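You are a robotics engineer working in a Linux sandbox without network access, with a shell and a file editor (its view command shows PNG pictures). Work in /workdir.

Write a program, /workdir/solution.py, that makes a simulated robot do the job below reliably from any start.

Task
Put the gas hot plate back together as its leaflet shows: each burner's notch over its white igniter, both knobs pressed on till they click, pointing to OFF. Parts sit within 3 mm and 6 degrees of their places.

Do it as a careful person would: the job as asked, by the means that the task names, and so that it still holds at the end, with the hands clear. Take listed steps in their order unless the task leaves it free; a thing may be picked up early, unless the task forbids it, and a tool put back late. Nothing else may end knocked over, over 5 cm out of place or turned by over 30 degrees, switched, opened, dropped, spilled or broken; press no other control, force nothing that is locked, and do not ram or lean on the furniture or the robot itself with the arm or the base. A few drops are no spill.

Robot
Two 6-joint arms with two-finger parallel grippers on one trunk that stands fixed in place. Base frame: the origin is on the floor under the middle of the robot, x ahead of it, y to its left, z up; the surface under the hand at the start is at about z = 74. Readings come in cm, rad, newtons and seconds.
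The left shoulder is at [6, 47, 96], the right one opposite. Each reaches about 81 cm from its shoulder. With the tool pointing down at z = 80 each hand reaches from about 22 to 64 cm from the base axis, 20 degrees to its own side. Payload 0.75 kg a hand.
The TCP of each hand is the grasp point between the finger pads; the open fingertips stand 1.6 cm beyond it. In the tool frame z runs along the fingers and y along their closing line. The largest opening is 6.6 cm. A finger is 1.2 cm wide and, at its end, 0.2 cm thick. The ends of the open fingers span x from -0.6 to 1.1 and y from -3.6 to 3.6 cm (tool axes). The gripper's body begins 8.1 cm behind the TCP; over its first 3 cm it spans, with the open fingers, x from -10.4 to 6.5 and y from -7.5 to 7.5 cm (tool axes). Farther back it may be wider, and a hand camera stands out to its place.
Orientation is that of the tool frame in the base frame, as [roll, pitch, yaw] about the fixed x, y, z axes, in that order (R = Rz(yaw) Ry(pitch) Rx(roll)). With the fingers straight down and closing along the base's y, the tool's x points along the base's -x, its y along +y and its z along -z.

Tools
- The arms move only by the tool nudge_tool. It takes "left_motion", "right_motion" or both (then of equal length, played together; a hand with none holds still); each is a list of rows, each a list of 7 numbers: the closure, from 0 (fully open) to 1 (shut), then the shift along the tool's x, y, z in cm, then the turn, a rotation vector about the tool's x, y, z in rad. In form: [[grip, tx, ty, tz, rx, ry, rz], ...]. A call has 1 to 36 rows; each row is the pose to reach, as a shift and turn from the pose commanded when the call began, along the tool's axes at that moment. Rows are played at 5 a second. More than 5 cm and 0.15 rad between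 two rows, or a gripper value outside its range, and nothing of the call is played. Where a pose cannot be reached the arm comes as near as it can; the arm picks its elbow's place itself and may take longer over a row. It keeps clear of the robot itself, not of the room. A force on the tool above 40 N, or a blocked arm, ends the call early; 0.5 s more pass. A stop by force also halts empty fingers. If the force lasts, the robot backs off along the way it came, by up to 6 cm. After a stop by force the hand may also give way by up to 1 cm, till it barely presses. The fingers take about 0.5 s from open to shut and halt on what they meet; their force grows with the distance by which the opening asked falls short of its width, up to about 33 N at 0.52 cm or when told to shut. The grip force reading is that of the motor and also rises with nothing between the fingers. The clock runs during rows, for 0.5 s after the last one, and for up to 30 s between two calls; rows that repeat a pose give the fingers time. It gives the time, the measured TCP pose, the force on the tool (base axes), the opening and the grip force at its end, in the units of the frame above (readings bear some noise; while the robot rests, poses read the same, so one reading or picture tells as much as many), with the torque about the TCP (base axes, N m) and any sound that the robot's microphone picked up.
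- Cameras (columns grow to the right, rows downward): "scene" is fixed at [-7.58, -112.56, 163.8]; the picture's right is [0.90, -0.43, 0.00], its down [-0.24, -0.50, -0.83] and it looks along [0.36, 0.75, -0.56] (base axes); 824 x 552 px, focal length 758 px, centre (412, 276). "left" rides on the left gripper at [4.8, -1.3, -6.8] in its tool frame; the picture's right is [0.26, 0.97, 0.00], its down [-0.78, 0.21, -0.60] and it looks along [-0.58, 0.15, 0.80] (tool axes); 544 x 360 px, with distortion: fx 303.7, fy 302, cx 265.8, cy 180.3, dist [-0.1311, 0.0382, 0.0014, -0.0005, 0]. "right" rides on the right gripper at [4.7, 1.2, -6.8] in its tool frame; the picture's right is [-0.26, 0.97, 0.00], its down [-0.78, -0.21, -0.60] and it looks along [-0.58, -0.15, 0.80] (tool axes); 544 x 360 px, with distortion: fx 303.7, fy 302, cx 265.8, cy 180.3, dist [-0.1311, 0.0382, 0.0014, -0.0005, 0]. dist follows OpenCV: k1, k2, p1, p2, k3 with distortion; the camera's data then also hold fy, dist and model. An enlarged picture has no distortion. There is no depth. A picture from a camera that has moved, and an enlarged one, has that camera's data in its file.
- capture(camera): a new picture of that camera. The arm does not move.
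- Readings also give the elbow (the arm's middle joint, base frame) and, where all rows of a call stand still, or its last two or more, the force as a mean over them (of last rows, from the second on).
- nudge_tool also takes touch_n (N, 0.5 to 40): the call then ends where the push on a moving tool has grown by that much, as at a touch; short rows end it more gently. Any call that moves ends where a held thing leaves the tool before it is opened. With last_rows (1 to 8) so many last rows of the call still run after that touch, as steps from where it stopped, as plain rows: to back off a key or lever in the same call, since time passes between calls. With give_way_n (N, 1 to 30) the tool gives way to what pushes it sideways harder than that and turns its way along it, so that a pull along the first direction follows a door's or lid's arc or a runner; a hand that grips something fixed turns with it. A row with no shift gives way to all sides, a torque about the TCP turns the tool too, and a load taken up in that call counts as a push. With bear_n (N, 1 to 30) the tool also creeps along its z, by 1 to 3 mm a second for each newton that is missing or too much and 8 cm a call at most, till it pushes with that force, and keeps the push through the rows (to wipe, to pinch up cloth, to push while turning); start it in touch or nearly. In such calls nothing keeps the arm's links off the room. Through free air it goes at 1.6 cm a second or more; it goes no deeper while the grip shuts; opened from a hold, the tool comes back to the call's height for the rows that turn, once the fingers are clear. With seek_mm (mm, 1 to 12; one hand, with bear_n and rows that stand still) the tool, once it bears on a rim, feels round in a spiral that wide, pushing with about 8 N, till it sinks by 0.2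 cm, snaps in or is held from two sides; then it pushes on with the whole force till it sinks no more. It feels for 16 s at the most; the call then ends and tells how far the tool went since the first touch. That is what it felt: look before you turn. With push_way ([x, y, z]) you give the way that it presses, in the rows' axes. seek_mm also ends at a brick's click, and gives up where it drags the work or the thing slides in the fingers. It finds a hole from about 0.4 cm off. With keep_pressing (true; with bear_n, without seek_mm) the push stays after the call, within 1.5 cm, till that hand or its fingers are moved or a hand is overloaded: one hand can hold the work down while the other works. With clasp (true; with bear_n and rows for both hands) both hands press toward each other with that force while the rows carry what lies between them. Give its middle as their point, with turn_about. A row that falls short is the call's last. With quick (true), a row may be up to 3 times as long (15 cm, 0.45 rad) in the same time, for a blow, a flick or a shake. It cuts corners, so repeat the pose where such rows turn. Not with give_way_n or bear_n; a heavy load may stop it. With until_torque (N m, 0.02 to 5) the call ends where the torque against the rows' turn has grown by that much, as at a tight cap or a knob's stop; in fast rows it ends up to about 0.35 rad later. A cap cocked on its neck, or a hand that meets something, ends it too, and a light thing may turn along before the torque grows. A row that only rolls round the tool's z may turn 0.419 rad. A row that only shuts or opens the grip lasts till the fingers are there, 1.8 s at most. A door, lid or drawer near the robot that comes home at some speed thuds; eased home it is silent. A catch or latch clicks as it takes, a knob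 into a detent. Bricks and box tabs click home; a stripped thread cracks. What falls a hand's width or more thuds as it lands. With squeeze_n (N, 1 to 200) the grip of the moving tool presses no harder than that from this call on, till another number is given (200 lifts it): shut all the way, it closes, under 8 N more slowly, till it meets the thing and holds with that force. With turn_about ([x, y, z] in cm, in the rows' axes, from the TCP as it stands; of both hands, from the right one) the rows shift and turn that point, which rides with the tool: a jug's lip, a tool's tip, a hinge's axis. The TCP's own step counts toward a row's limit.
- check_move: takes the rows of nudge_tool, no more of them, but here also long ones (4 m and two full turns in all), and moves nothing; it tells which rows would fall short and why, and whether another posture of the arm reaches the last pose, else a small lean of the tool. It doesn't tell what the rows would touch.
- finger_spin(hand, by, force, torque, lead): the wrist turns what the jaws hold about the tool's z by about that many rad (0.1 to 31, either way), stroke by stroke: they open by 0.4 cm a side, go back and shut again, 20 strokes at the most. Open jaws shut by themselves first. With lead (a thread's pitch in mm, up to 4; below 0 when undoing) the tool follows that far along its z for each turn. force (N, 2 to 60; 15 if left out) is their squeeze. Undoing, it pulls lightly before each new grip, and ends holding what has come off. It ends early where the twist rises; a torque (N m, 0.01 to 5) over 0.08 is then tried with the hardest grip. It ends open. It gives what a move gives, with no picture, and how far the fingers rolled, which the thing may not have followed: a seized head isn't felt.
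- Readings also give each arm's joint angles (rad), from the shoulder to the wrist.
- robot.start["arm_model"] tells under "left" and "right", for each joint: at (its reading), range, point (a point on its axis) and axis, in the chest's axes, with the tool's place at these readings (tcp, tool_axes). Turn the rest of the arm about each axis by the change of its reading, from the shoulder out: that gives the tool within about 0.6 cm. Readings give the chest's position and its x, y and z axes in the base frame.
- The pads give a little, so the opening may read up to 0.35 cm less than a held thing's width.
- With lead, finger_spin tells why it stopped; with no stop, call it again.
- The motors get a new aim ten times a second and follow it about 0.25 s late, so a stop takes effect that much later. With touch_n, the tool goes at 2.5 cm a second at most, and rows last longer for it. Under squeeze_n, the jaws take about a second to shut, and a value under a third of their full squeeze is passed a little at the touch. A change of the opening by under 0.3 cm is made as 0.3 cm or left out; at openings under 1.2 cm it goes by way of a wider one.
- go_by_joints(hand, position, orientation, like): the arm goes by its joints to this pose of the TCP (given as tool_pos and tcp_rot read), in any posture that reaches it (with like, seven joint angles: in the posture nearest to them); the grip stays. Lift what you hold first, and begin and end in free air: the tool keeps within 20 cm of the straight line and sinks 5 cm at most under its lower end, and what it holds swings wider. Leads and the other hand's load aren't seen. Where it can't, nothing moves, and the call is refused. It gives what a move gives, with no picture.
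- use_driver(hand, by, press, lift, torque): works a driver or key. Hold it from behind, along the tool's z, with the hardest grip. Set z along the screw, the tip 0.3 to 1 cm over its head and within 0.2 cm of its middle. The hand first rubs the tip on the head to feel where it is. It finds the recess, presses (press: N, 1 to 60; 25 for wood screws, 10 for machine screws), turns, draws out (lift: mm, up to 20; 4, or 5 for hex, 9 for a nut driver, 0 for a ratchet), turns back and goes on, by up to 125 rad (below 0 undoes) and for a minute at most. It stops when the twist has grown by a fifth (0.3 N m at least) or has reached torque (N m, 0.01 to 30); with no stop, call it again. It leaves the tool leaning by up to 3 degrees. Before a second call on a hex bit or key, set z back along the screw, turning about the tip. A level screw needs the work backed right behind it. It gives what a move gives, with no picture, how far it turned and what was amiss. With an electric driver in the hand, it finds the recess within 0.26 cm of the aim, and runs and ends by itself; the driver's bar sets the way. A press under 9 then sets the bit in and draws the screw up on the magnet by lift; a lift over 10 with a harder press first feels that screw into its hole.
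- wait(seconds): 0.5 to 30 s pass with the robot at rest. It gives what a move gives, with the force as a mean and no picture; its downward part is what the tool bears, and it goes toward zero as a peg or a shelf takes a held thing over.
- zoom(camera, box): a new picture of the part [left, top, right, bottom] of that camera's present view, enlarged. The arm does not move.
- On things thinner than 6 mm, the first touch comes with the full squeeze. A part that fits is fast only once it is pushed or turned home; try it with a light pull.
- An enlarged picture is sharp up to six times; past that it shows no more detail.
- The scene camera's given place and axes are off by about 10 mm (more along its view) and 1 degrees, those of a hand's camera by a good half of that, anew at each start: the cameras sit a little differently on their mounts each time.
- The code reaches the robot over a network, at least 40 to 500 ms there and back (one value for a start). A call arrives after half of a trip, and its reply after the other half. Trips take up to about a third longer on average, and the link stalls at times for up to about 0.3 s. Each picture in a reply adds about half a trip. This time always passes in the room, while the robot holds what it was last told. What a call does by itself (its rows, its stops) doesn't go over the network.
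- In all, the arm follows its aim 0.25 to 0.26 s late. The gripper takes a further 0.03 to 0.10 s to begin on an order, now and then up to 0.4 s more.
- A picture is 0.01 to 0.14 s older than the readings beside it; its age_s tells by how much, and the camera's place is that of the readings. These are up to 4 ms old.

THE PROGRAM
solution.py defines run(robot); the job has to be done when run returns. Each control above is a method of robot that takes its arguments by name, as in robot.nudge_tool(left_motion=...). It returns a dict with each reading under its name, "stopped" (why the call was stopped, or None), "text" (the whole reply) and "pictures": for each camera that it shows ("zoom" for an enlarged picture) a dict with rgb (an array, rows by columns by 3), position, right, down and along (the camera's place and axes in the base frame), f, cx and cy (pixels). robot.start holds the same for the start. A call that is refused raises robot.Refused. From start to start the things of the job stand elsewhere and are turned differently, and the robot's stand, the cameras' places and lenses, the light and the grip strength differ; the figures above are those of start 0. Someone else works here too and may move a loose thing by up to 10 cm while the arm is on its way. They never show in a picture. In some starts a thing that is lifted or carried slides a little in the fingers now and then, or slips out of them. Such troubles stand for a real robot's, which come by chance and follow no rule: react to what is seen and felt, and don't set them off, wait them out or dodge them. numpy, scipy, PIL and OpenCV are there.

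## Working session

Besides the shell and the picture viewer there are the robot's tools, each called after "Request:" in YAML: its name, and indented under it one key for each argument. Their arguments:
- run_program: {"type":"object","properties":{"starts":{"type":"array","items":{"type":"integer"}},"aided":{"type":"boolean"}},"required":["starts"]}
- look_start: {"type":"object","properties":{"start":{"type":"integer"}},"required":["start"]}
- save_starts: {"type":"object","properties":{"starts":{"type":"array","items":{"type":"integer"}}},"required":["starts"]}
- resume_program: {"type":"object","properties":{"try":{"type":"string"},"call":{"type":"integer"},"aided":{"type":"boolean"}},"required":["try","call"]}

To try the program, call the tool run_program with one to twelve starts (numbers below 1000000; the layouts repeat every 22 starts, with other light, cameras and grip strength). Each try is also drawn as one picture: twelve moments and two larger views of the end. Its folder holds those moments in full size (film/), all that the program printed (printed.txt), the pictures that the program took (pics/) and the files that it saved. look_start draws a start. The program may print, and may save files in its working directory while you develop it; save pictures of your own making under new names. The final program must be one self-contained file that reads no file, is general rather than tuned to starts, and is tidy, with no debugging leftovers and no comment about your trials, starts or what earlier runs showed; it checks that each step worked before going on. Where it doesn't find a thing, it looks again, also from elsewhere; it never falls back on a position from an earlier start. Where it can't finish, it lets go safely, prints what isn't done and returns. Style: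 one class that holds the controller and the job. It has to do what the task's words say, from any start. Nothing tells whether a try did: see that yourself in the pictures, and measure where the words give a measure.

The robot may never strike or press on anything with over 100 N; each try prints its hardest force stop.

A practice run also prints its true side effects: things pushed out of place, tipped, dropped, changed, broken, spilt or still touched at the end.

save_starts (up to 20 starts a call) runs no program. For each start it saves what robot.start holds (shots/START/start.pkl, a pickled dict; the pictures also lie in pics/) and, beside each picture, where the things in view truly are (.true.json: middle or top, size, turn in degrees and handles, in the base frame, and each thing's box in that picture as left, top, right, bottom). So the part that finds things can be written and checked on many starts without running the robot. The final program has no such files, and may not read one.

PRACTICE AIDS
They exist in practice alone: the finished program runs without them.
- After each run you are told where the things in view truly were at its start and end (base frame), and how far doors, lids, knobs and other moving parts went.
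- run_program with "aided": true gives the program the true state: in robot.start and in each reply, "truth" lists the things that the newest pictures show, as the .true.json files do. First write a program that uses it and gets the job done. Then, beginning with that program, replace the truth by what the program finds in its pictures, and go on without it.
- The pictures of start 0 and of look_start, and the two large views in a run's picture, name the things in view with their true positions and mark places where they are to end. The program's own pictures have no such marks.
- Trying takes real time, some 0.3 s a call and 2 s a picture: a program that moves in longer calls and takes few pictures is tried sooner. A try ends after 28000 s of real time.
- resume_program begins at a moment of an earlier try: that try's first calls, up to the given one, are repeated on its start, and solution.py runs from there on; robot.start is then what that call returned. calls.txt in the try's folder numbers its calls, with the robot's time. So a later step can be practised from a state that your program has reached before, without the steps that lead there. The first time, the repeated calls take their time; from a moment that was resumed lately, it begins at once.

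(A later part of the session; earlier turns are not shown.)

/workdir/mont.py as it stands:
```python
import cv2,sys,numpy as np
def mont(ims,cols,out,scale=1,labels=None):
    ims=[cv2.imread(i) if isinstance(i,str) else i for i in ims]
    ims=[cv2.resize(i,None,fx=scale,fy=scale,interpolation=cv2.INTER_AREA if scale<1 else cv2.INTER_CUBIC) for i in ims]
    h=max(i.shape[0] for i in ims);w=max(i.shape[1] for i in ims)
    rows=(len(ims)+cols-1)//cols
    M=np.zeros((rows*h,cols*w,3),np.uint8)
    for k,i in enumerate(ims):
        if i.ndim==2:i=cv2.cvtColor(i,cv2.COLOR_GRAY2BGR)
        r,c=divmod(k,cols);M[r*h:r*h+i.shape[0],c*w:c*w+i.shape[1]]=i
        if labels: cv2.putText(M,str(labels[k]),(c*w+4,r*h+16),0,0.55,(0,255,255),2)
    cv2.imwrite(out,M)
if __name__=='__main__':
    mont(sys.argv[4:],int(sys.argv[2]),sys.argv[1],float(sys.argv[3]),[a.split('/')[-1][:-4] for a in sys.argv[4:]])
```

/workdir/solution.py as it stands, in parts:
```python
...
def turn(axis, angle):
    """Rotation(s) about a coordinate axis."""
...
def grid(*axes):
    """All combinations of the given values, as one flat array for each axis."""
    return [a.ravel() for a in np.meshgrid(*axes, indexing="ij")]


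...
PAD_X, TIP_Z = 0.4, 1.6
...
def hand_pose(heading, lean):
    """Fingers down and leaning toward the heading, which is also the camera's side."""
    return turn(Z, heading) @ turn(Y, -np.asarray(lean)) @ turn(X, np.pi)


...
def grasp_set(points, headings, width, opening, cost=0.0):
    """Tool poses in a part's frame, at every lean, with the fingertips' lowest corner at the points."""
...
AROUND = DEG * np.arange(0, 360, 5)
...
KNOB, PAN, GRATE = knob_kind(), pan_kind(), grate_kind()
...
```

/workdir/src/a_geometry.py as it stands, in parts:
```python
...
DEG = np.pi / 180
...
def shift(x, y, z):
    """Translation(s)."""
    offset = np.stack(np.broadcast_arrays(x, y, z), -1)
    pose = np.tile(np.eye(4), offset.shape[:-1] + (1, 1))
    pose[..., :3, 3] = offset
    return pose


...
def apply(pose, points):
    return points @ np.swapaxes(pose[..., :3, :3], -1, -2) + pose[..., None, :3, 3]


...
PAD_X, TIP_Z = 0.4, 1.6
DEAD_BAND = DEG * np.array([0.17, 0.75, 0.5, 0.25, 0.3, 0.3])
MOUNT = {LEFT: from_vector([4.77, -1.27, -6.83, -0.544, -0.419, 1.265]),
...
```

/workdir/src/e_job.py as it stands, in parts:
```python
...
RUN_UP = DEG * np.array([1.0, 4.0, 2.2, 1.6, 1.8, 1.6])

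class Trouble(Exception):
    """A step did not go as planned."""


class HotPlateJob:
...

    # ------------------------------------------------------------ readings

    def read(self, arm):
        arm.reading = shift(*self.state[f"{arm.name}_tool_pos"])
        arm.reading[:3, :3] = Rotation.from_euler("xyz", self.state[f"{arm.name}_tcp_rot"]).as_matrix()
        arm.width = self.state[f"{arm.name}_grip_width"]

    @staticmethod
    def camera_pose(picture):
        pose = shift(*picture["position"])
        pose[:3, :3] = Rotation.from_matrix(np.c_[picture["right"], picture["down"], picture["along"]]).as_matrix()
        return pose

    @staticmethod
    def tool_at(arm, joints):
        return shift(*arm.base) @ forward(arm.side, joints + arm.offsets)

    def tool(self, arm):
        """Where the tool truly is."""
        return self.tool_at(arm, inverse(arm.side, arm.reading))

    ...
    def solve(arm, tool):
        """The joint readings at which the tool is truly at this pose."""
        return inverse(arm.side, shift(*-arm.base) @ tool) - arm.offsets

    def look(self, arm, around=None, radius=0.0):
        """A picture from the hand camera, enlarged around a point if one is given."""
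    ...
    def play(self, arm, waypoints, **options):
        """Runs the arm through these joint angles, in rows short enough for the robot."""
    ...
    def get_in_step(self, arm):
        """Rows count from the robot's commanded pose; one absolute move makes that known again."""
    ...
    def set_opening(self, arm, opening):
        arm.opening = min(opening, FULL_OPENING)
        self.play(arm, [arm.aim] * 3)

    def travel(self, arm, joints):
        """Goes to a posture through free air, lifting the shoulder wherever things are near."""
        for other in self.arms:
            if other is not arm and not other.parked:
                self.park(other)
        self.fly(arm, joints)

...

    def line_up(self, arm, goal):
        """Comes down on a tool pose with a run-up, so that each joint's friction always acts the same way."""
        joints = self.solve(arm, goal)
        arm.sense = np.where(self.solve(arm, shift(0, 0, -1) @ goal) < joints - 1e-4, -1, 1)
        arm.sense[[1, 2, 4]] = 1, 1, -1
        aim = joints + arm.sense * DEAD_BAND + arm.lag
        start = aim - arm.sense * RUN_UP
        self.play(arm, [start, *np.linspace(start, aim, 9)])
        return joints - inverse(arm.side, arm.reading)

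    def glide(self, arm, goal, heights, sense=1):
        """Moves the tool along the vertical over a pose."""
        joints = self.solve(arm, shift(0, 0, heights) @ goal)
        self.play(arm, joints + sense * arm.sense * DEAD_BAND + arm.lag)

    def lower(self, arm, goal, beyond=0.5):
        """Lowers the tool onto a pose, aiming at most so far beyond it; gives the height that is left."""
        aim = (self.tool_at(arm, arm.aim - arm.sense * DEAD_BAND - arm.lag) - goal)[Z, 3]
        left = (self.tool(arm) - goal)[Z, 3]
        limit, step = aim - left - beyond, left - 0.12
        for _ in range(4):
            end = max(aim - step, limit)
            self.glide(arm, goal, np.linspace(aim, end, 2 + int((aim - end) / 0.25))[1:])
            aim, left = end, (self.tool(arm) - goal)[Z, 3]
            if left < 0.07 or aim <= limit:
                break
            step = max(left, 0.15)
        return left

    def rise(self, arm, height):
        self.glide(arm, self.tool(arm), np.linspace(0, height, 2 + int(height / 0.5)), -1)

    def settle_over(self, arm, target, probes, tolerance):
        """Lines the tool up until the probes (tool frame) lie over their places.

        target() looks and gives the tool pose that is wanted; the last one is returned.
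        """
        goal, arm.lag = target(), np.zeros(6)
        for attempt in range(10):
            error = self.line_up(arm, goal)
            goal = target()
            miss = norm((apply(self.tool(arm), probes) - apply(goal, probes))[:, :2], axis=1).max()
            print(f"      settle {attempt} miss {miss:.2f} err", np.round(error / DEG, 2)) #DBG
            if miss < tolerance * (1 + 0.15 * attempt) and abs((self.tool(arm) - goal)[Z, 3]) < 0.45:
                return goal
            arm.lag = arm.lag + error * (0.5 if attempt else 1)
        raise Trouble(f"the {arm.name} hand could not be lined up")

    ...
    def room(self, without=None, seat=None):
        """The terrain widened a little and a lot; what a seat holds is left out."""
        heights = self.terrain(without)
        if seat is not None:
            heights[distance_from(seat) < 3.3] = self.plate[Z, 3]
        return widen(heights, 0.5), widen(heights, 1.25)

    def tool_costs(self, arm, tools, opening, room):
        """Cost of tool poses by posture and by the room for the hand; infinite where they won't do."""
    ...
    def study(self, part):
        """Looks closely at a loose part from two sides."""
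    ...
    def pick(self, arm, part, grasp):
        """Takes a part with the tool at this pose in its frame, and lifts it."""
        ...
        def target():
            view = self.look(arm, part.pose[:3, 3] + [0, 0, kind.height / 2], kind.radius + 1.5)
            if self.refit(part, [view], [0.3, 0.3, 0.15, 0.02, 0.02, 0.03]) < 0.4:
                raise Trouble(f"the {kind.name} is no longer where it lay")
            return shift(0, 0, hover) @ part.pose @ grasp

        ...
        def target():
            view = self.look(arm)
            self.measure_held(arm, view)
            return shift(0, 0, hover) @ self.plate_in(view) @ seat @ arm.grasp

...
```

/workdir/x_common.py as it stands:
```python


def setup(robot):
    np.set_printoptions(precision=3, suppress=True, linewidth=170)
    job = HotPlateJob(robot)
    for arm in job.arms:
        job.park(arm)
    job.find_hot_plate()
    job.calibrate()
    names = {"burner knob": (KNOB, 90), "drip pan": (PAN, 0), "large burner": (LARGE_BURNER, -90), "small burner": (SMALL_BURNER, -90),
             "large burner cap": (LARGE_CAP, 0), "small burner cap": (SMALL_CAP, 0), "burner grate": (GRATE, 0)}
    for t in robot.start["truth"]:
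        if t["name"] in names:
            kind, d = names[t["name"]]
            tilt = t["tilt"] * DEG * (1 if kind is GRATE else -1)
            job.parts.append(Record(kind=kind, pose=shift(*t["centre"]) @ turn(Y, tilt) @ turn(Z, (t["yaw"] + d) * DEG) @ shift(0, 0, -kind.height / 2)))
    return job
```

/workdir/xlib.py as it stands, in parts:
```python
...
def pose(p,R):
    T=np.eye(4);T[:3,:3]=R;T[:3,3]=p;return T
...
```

```bash
cd /workdir && ls runs/012_start5 | head -50 | tr '\n' ' '; grep -n "drip pan" runs/012_start5/printed.txt | head -30; grep -n -A12 "== drip" runs/012_start5/printed.txt | head -10
```

```text
calls.txt film film.png fit001.jpg fit002.jpg fit003.jpg fit004.jpg fit005.jpg fit006.jpg fit007.jpg fit008.jpg fit009.jpg fit010.jpg fit011.jpg fit012.jpg fit013.jpg fit014.jpg fit015.jpg fit016.jpg fit017.jpg fit018.jpg fit019.jpg fit020.jpg fit021.jpg fit022.jpg fit023.jpg fit024.jpg fit025.jpg fit026.jpg fit027.jpg pics printed.txt solution.py 52:== drip pan 9.5
53:      [fit12] drip pan 0.92 467 [32.5  36.84 75.35] tilt 0.2 yaw 120.6
55:      [fit13] drip pan 0.97 151 [32.48 36.82 75.36] tilt 0.3 yaw 120.6
56:      [fit14] drip pan 1.00 150 [32.5  36.87 75.37] tilt 0.3 yaw 120.6
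58:      [fit15] drip pan 0.96 145 [32.49 36.85 75.37] tilt 0.4 yaw 120.6
62:      [fit16] drip pan 0.07 6 [32.49 36.8  77.72] tilt 0.7 yaw 120.5
64:      [fit17] drip pan 0.41 30 [54.33 10.83 84.59] tilt 1.2 yaw -99.1
67:      [fit18] drip pan 0.25 9 [54.68 10.99 82.71] tilt 0.8 yaw -99.3
71:      [fit19] drip pan 0.50 28 [54.5  10.35 83.86] tilt 1.0 yaw -99.2
75:      [fit20] drip pan 0.52 29 [54.49 10.37 83.89] tilt 0.8 yaw -99.6
79:      [fit21] drip pan 0.54 26 [54.63 10.46 83.85] tilt 1.0 yaw -99.3
83:      [fit22] drip pan 0.62 28 [54.64 10.46 83.81] tilt 0.5 yaw -99.1
87:      [fit23] drip pan 0.60 31 [54.49 10.55 83.63] tilt 0.6 yaw -99.0
91:      [fit24] drip pan 0.64 27 [54.64 10.46 83.88] tilt 0.4 yaw -99.3
95:      [fit25] drip pan 0.64 23 [54.73 10.56 83.6 ] tilt 0.8 yaw -99.5
99:      [fit26] drip pan 0.63 39 [54.44 10.47 83.78] tilt 0.5 yaw -99.1
103:      [fit27] drip pan 0.64 23 [54.76 10.49 83.86] tilt 0.5 yaw -99.3
52:== drip pan 9.5
53-      [fit12] drip pan 0.92 467 [32.5  36.84 75.35] tilt 0.2 yaw 120.6
54-plan 1.3784958943211254 left lean 28.0
55-      [fit13] drip pan 0.97 151 [32.48 36.82 75.36] tilt 0.3 yaw 120.6
56-      [fit14] drip pan 1.00 150 [32.5  36.87 75.37] tilt 0.3 yaw 120.6
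57-      settle 0 miss 0.35 err [ 0.09 -0.77 -0.41  0.08  0.42  0.03]
58-      [fit15] drip pan 0.96 145 [32.49 36.85 75.37] tilt 0.4 yaw 120.6
59-      settle 1 miss 0.03 err [-0.18 -0.05  0.06 -0.07 -0.41 -0.06]
60-   at grasp [ 0.108 -0.163  0.171  0.001  0.008 -0.001] -0.1
61-   width 0.35
```

```bash
cd /workdir && python mont.py v/a.png 3 0.9 runs/012_start5/fit015.jpg runs/012_start5/fit016.jpg runs/012_start5/fit017.jpg
```

```text
(no output)
```

View /workdir/v/a.png

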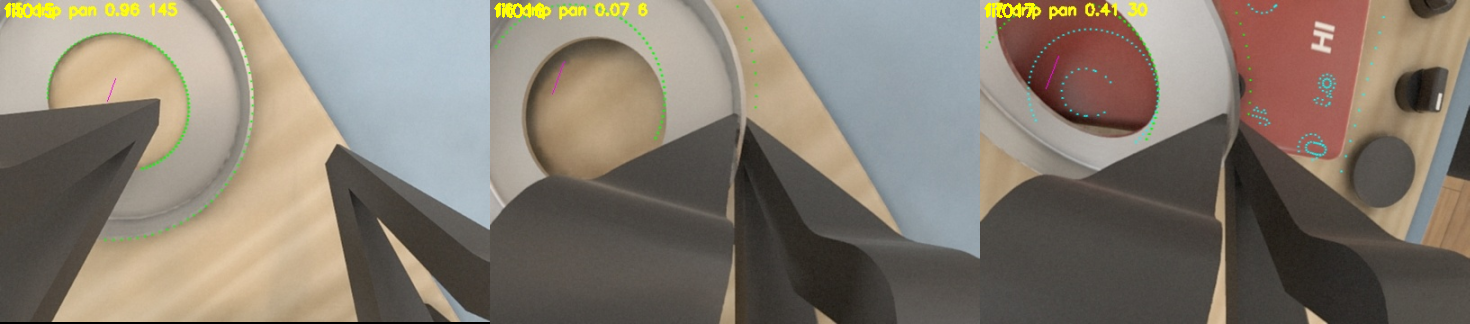

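```bash
cd /workdir && python - <<'E'
import re
p='src/a_geometry.py'; s=open(p).read()
s=s.replace("DEAD_BAND = DEG * np.array([0.17, 0.75, 0.5, 0.25, 0.3, 0.3])","SAG, FRICTION = DEG * np.array([[0, 1.6, 0.7, 0, -0.3, 0], [0.15, 1.2, 0.35, 0.2, 0.1, 0.2]])")
open(p,'w').write(s)
p='src/e_job.py'; s=open(p).read()
s=s.replace('''        joints = self.solve(arm, goal)
        arm.sense = np.where(self.solve(arm, shift(0, 0, -1) @ goal) < joints - 1e-4, -1, 1)
        arm.sense[[1, 2, 4]] = 1, 1, -1
        aim = joints + arm.sense * DEAD_BAND + arm.lag
        start = aim - arm.sense * RUN_UP
        self.play(arm, [start, *np.linspace(start, aim, 9)])
''','''        joints = self.solve(arm, goal)
        aim = joints + self.lead(arm)
        start = aim - arm.sense * RUN_UP
        self.play(arm, [start] * 4 + list(np.linspace(start, aim, 12)))
''')
s=s.replace('''    def line_up(self, arm, goal):''','''    @staticmethod
    def lead(arm, direction=1):
        """How far the aim must lie ahead of the joints, going down (1) or up (-1)."""
        return direction * arm.sense * FRICTION - SAG + arm.lag

    def line_up(self, arm, goal):''')
s=s.replace("def glide(self, arm, goal, heights, sense=1):","def glide(self, arm, goal, heights, direction=1):")
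s=s.replace("self.play(arm, joints + sense * arm.sense * DEAD_BAND + arm.lag)","self.play(arm, joints + self.lead(arm, direction))")
s=s.replace("arm.aim - arm.sense * DEAD_BAND - arm.lag","arm.aim - self.lead(arm)")
s=s.replace('''        goal, arm.lag = target(), np.zeros(6)
''','''        goal, arm.lag = target(), np.zeros(6)
        arm.sense = np.where(self.solve(arm, shift(0, 0, -1) @ goal) < self.solve(arm, goal), -1, 1)
        arm.sense[[1, 2, 4]] = 1, 1, -1
''')
# debug prints go to a file
s=re.sub(r'print\((.*)\) #DBG',r'log(\1) #DBG',s)
s=s.replace("class Trouble(Exception):",'''def log(*a): #DBG
    with open("log.txt", "a") as f: print(*a, file=f) #DBG
class Trouble(Exception):''')
open(p,'w').write(s)
p='src/c_vision.py'; s=open(p).read()
open(p,'w').write(s)
E
cat > x3.py <<'E'


def truth(job, kind_name, near):
    r = job.robot.capture(camera="scene")
    ts = [t for t in r["truth"] if t["name"] == kind_name]
    return min(ts, key=lambda t: norm(np.array(t["centre"]) - near))


def run(robot):
    job = setup(robot)
    part = min([p for p in job.parts if p.kind is PAN], key=lambda p: -p.pose[Y, 3])
    job.study(part)
    arm = job.arms[0]
    for lean, tip, r, sq in ((0, 0.3, 5.9, 200), (0, 0.6, 5.9, 200), (12, 0.3, 5.9, 200), (28, 0.3, 5.9, 200), (0, 0.3, 5.9, 10)):
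        around = np.repeat(AROUND[::2], 2)
        points = np.c_[r * np.cos(around), r * np.sin(around), np.tile([tip, 1.0], (len(around), 1))]
        g = grasp_set(points, around + np.resize([np.pi / 2, -np.pi / 2], len(around)), 0.2, 2.0)
        costs = job.tool_costs(arm, part.pose @ g.hands, 2.0, job.room(part)) + 100 * np.abs(np.arcsin(g.hands[:, 2, 0]) - lean * DEG)
        grasp = g.hands[costs.argmin()]
        job.travel(arm, job.solve(arm, shift(0, 0, 4) @ part.pose @ grasp))
        job.play(arm, [arm.aim], squeeze_n=sq); job.get_in_step(arm)
        job.pick(arm, part, grasp)
        home = job.tool(arm)
        print("lean", lean, "tip", tip, "sq", sq, "width", arm.width, "tilt", truth(job, "drip pan", part.pose[:3, 3])["tilt"], end=" ")
        job.rise(arm, 6)
        for k in range(3):
            t = truth(job, "drip pan", part.pose[:3, 3])
            print("|", arm.width, t["tilt"], apply(inv(job.tool(arm)), np.array([t["centre"]]))[0].round(2), end=" ")
            job.look(arm)
            job.play(arm, [arm.aim + [.1, 0, 0, 0, 0, .3], arm.aim, arm.aim])
        print()
        job.glide(arm, home, np.linspace(5, -2.3, 12))
        job.set_opening(arm, 2); arm.part = None; job.rise(arm, 4); job.set_opening(arm, 7)
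        t = truth(job, "drip pan", part.pose[:3, 3]); part.pose = shift(t["centre"][0], t["centre"][1], 75.25)
E
cat src/*.py x_common.py x3.py > solution.py; python -c "import solution"
```

```text
(no output)
```

Request:
run_program:
  starts: [5]
  aided: true

```text
start 5: the program crashed; ended at 366 s after 135 calls; force stops 0; side effects: none; picture: runs/017_start5/film.png
truly, at the start (base frame, cm): gas hot plate middle [52.6, 1.1, 79.1], turned -89.0 degrees; drip pan middle [32.3, 36.9, 75.9], turned 123.0 degrees; large burner middle [34.5, 18.9, 76.2], turned -14.0 degrees; large burner cap middle [34.2, 10.9, 75.8], turned -89.0 degrees; burner grate middle [55.3, 34.8, 77.3], turned -116.0 degrees; drip pan middle [32.8, -33.9, 75.9], turned -121.0 degrees; small burner middle [31.5, -18.1, 76.2], turned 59.0 degrees; small burner cap middle [31.3, -10.3, 75.8], turned -16.0 degrees; burner grate middle [55.9, -39.2, 76.7], turned 15.0 degrees; burner knob middle [33.2, 3.8, 76.5], turned 7.0 degrees; burner knob middle [34.3, -3.5, 76.5], turned -19.0 degrees; hot plate board middle [46.3, 1.1, 74.6], turned -89.0 degrees
truly, at the end (base frame, cm): gas hot plate middle [52.6, 1.1, 79.1], turned -89.0 degrees; drip pan middle [33.7, 36.1, 75.9], turned 124.0 degrees; large burner middle [34.5, 18.9, 76.2], turned -14.0 degrees; large burner cap middle [34.2, 10.9, 75.8], turned -89.0 degrees; burner grate middle [55.3, 34.8, 77.3], turned -116.0 degrees; drip pan middle [32.8, -33.9, 75.9], turned -121.0 degrees; small burner middle [31.5, -18.1, 76.2], turned 59.0 degrees; small burner cap middle [31.3, -10.3, 75.8], turned -16.0 degrees; burner grate middle [55.9, -39.2, 76.7], turned 15.0 degrees; burner knob middle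 [33.2, 3.8, 76.5], turned 7.0 degrees; burner knob middle [34.3, -3.5, 76.5], turned -19.0 degrees; hot plate board middle [46.3, 1.1, 74.6], turned -89.0 degrees; hot plate leaflet middle [76.9, 40.5, 87.3], turned -90.0 degrees
lean 0 tip 0.3 sq 200 width 0.25 tilt 14 | 0.25 15 [0.37 5.52 2.65] | 0.25 15 [0.34 5.48 2.65] | 0.25 15 [0.34 5.56 2.61] 
lean 0 tip 0.6 sq 200 width 0.25 tilt 14 Traceback (most recent call last):
  File "<frozen runpy>", line 203, in _run_module_as_main
  File "<frozen runpy>", line 88, in _run_code
  File "solution.py", line 1100, in run
    job.rise(arm, 6)
    ~~~~~~~~^^^^^^^^
  File "solution.py", line 790, in rise
    self.glide(arm, self.tool(arm), np.linspace(0, height, 2 + int(height / 0.5)), -1)
    ~~~~~~~~~~^^^^^^^^^^^^^^^^^^^^^^^^^^^^^^^^^^^^^^^^^^^^^^^^^^^^^^^^^^^^^^^^^^^^^^^^
  File "solution.py", line 773, in glide
    self.play(arm, joints + self.lead(arm, direction))
    ~~~~~~~~~^^^^^^^^^^^^^^^^^^^^^^^^^^^^^^^^^^^^^^^^^
  File "solution.py", line 716, in play
    raise Trouble(f"the {arm.name} arm stopped: {self.state['stopped'] or 'it fell short'}")
<run_path>.Trouble: the left arm stopped: stopped in row 7 (left hand): the held thing left the tool; the commanded pose is now the measured one
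```

```bash
cd /workdir && cat > x3.py <<'E'


def truth(job, kind_name, near):
    r = job.robot.capture(camera="scene")
    ts = [t for t in r["truth"] if t["name"] == kind_name]
    return min(ts, key=lambda t: norm(np.array(t["centre"]) - near))


def run(robot):
    job = setup(robot)
    part = min([p for p in job.parts if p.kind is PAN], key=lambda p: p.pose[Y, 3])
    job.study(part)
    arm = job.arms[1]
    PAN.grasps.opening = 1.4
    for roll, lean, tip in ((15, 0, 0.3), (8, 0, 0.3), (22, 0, 0.3), (15, 15, 0.3), (15, 30, 0.3), (15, 0, 0.6), (0, 0, 0.15), (15, 42, 0.3)):
        a, s = grid(AROUND, [1, -1])
        hands = (turn(Z, a) @ shift(5.92, 0, 0.85) @ turn(Z, s * np.pi / 2) @ turn(X, s * roll * DEG) @ hand_pose(0, lean * DEG)
                 @ shift(-PAD_X, 0, (0.85 - tip - 0.55 * np.sin(lean * DEG)) / np.cos(lean * DEG) - TIP_Z))
        room = job.room(part)
        costs = job.tool_costs(arm, shift(0, 0, .3) @ part.pose @ hands, 1.4, room)
        grasp = hands[costs.argmin()]
        print("\nroll", roll, "lean", lean, "tip", tip, end=" ")
        try:
            job.pick(arm, part, grasp)
            home = job.tool(arm)
            print("width", arm.width, "tilt", truth(job, "drip pan", part.pose[:3, 3])["tilt"], apply(inv(grasp), np.array([[0, 0, .7]]))[0].round(1), end=" ")
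            job.rise(arm, 6)
            for k in range(3):
                t = truth(job, "drip pan", part.pose[:3, 3])
                print("|", arm.width, t["tilt"], apply(inv(job.tool(arm)), np.array([t["centre"]]))[0].round(1), end=" ")
                if k < 2: job.play(arm, [arm.aim + [.1, -.1, 0, 0, 0.4 * k, 0], arm.aim, arm.aim])
            job.glide(arm, home, np.linspace(5, -2.3, 12))
        except Trouble as t:
            print("TROUBLE", str(t)[20:70], end=" ")
        job.set_opening(arm, 2); arm.part = None; job.rise(arm, 4); job.set_opening(arm, 7); job.get_in_step(arm)
        t = truth(job, "drip pan", part.pose[:3, 3]); part.pose = shift(t["centre"][0], t["centre"][1], 75.25)
E
cat src/*.py x_common.py x3.py > solution.py; python -c "import solution"
```

```text
(no output)
```

Request:
run_program:
  starts: [0]
  aided: true

```text
start 0: the program ran to its end; ended at 539 s after 243 calls; force stops 0; side effects: none; picture: runs/018_start0/film.png
truly, at the start (base frame, cm): gas hot plate middle [56.4, -4.9, 79.1], turned -89.0 degrees; drip pan middle [45.3, 27.5, 75.9], turned 78.0 degrees; large burner middle [34.0, 13.7, 76.2], turned 78.0 degrees; large burner cap middle [34.8, 4.9, 75.8], turned 161.0 degrees; burner grate middle [62.5, 24.9, 76.7], turned 180.0 degrees; drip pan middle [40.7, -43.3, 75.9], turned 106.0 degrees; small burner middle [36.3, -28.5, 76.2], turned -135.0 degrees; small burner cap middle [34.7, -14.4, 75.8], turned 96.0 degrees; burner grate middle [58.4, -38.5, 77.3], turned 89.0 degrees; burner knob middle [37.1, -7.9, 76.5], turned -175.0 degrees; burner knob middle [31.3, -6.6, 76.0], turned 134.0 degrees; hot plate board middle [50.1, -5.0, 74.6], turned -89.0 degrees
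truly, at the end (base frame, cm): gas hot plate middle [56.4, -4.9, 79.1], turned -89.0 degrees; drip pan middle [45.3, 27.5, 75.9], turned 78.0 degrees; large burner middle [34.0, 13.7, 76.2], turned 78.0 degrees; large burner cap middle [34.8, 4.9, 75.8], turned 161.0 degrees; burner grate middle [62.5, 24.9, 76.7], turned 180.0 degrees; drip pan middle [45.3, -36.2, 75.9], turned 115.0 degrees; small burner middle [36.3, -28.5, 76.2], turned -135.0 degrees; small burner cap middle [34.7, -14.4, 75.8], turned 96.0 degrees; burner grate middle [58.4, -38.5, 77.3], turned 89.0 degrees; burner knob middle [37.1, -7.9, 76.5], turned -175.0 degrees; burner knob middle [31.3, -6.6, 76.0], turned 134.0 degrees; tealight warmer leaflet middle [81.9, -49.5, 87.3], turned -90.0 degrees; hot plate board middle [50.1, -5.0, 74.6], turned -89.0 degrees

roll 15 lean 0 tip 0.3 TROUBLE onger where it lay 
roll 8 lean 0 tip 0.3 width 0.11 tilt 6 [ 0.4 -5.8  2. ] | 0.11 6 [-0.5 -5.2  2.6] | 0.11 8 [-0.4 -5.2  2.6] | 0.11 8 [-0.5 -5.1  2.6] 
roll 22 lean 0 tip 0.3 width 0.22 tilt 9 [ 0.4 -5.4  3.4] | 0.22 9 [ 0.2 -5.4  2.5] | 0.22 7 [ 0.2 -5.3  2.5] | 0.22 7 [ 0.2 -5.3  2.4] 
roll 15 lean 15 tip 0.3 width 0.14 tilt 0 [-0.  -5.7  2.8] | 0.14 1 [-1.2 -5.3  2.6] | 0.14 3 [-1.1 -5.4  2.6] | 0.14 3 [-1.1 -5.4  2.6] 
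roll 15 lean 30 tip 0.3 width 0.25 tilt 2 [-0.4  5.7  2.7] | 0.25 2 [-0.9  5.6  2.3] | 0.25 3 [-0.9  5.5  2.4] | 0.25 3 [-0.8  5.5  2.4] 
roll 15 lean 0 tip 0.6 width 0.11 tilt 1 [0.4 5.7 3. ] | 0.11 1 [1.1 5.2 2.8] | 0.11 1 [1.1 5.2 2.8] | 0.11 1 [1.1 5.2 2.9] 
roll 0 lean 0 tip 0.15 width 0.11 tilt 13 [ 0.4 -5.9  1. ] | 0.11 13 [-0.1 -5.2  2.5] | 0.11 16 [-0.  -5.2  2.5] | 0.11 16 [-0.1 -5.2  2.5] 
roll 15 lean 42 tip 0.3 TROUBLE onger where it lay
```

```bash
cd /workdir && grep -v "^   plate view" runs/018_start0/log.txt | head -24 | cut -c1-150; ls runs/018_start0/fit* | wc -l; python mont.py v/a.png 4 0.7 runs/018_start0/fit002.jpg runs/018_start0/fit006.jpg $(ls runs/018_start0/fit* | tail -2)
```

```text
mount left [ 0.064  0.427 -0.097  0.001  0.002 -0.011] 1.0
mount right [ 0.138  0.274 -0.455  0.002 -0.004  0.004] 1.0
calibrated [55.13 -4.86 80.97] 1.36 rms [0.36 0.49 0.45 0.45 0.46 0.32]
   [-0.83 -0.23  0.    2.32  1.34  0.86] [ 0.01  0.09 -0.04]
   [-0.3   0.    0.1   1.06  1.2   1.12] [-0.01 -0.1   0.05]
      [fit1] drip pan 0.91 449 [ 40.24 -43.35  75.31] tilt 0.3 yaw 106.1
      [fit2] drip pan 0.01 1 [ 40.23 -43.35  75.31] tilt 0.3 yaw 106.1
      [fit3] drip pan 0.98 175 [ 42.98 -37.06  75.33] tilt 0.4 yaw 0.0
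      [fit4] drip pan 0.97 168 [ 42.98 -37.07  75.32] tilt 0.3 yaw 0.0
      settle 0 miss 0.17 err [-0.    0.13  0.5  -0.01 -0.36  0.17]
      [fit5] drip pan 1.00 174 [ 43.02 -37.08  75.34] tilt 0.3 yaw 0.0
      settle 1 miss 0.12 err [-0.04  0.12 -0.21  0.02  0.11 -0.34]
   at grasp [ 0.245 -0.238  0.023  0.011 -0.     0.001] 0.01
   width 0.14
      [fit6] drip pan 0.99 89 [ 43.31 -37.04  77.52] tilt 5.3 yaw -0.3
      held 0.99 width 0.11 [ 0.244 -0.067 -0.418  0.065 -0.062  0.   ]
      [fit7] drip pan 0.95 177 [ 43.23 -37.03  75.33] tilt 0.5 yaw 0.0
      [fit8] drip pan 0.97 175 [ 43.23 -37.05  75.32] tilt 0.5 yaw 0.0
      settle 0 miss 0.21 err [-0.13  0.01  0.57  0.12 -0.2  -0.24]
      [fit9] drip pan 0.94 173 [ 43.27 -37.03  75.35] tilt 0.5 yaw 0.0
      settle 1 miss 0.16 err [ 0.07  0.32 -0.39 -0.13  0.16 -0.02]
      [fit10] drip pan 0.95 173 [ 43.23 -37.04  75.33] tilt 0.4 yaw 0.0
      settle 2 miss 0.06 err [ 0.16 -0.05  0.18 -0.27 -0.25  0.25]
   at grasp [ 0.14  -0.13   0.128  0.01   0.005 -0.002] -0.07
27
```

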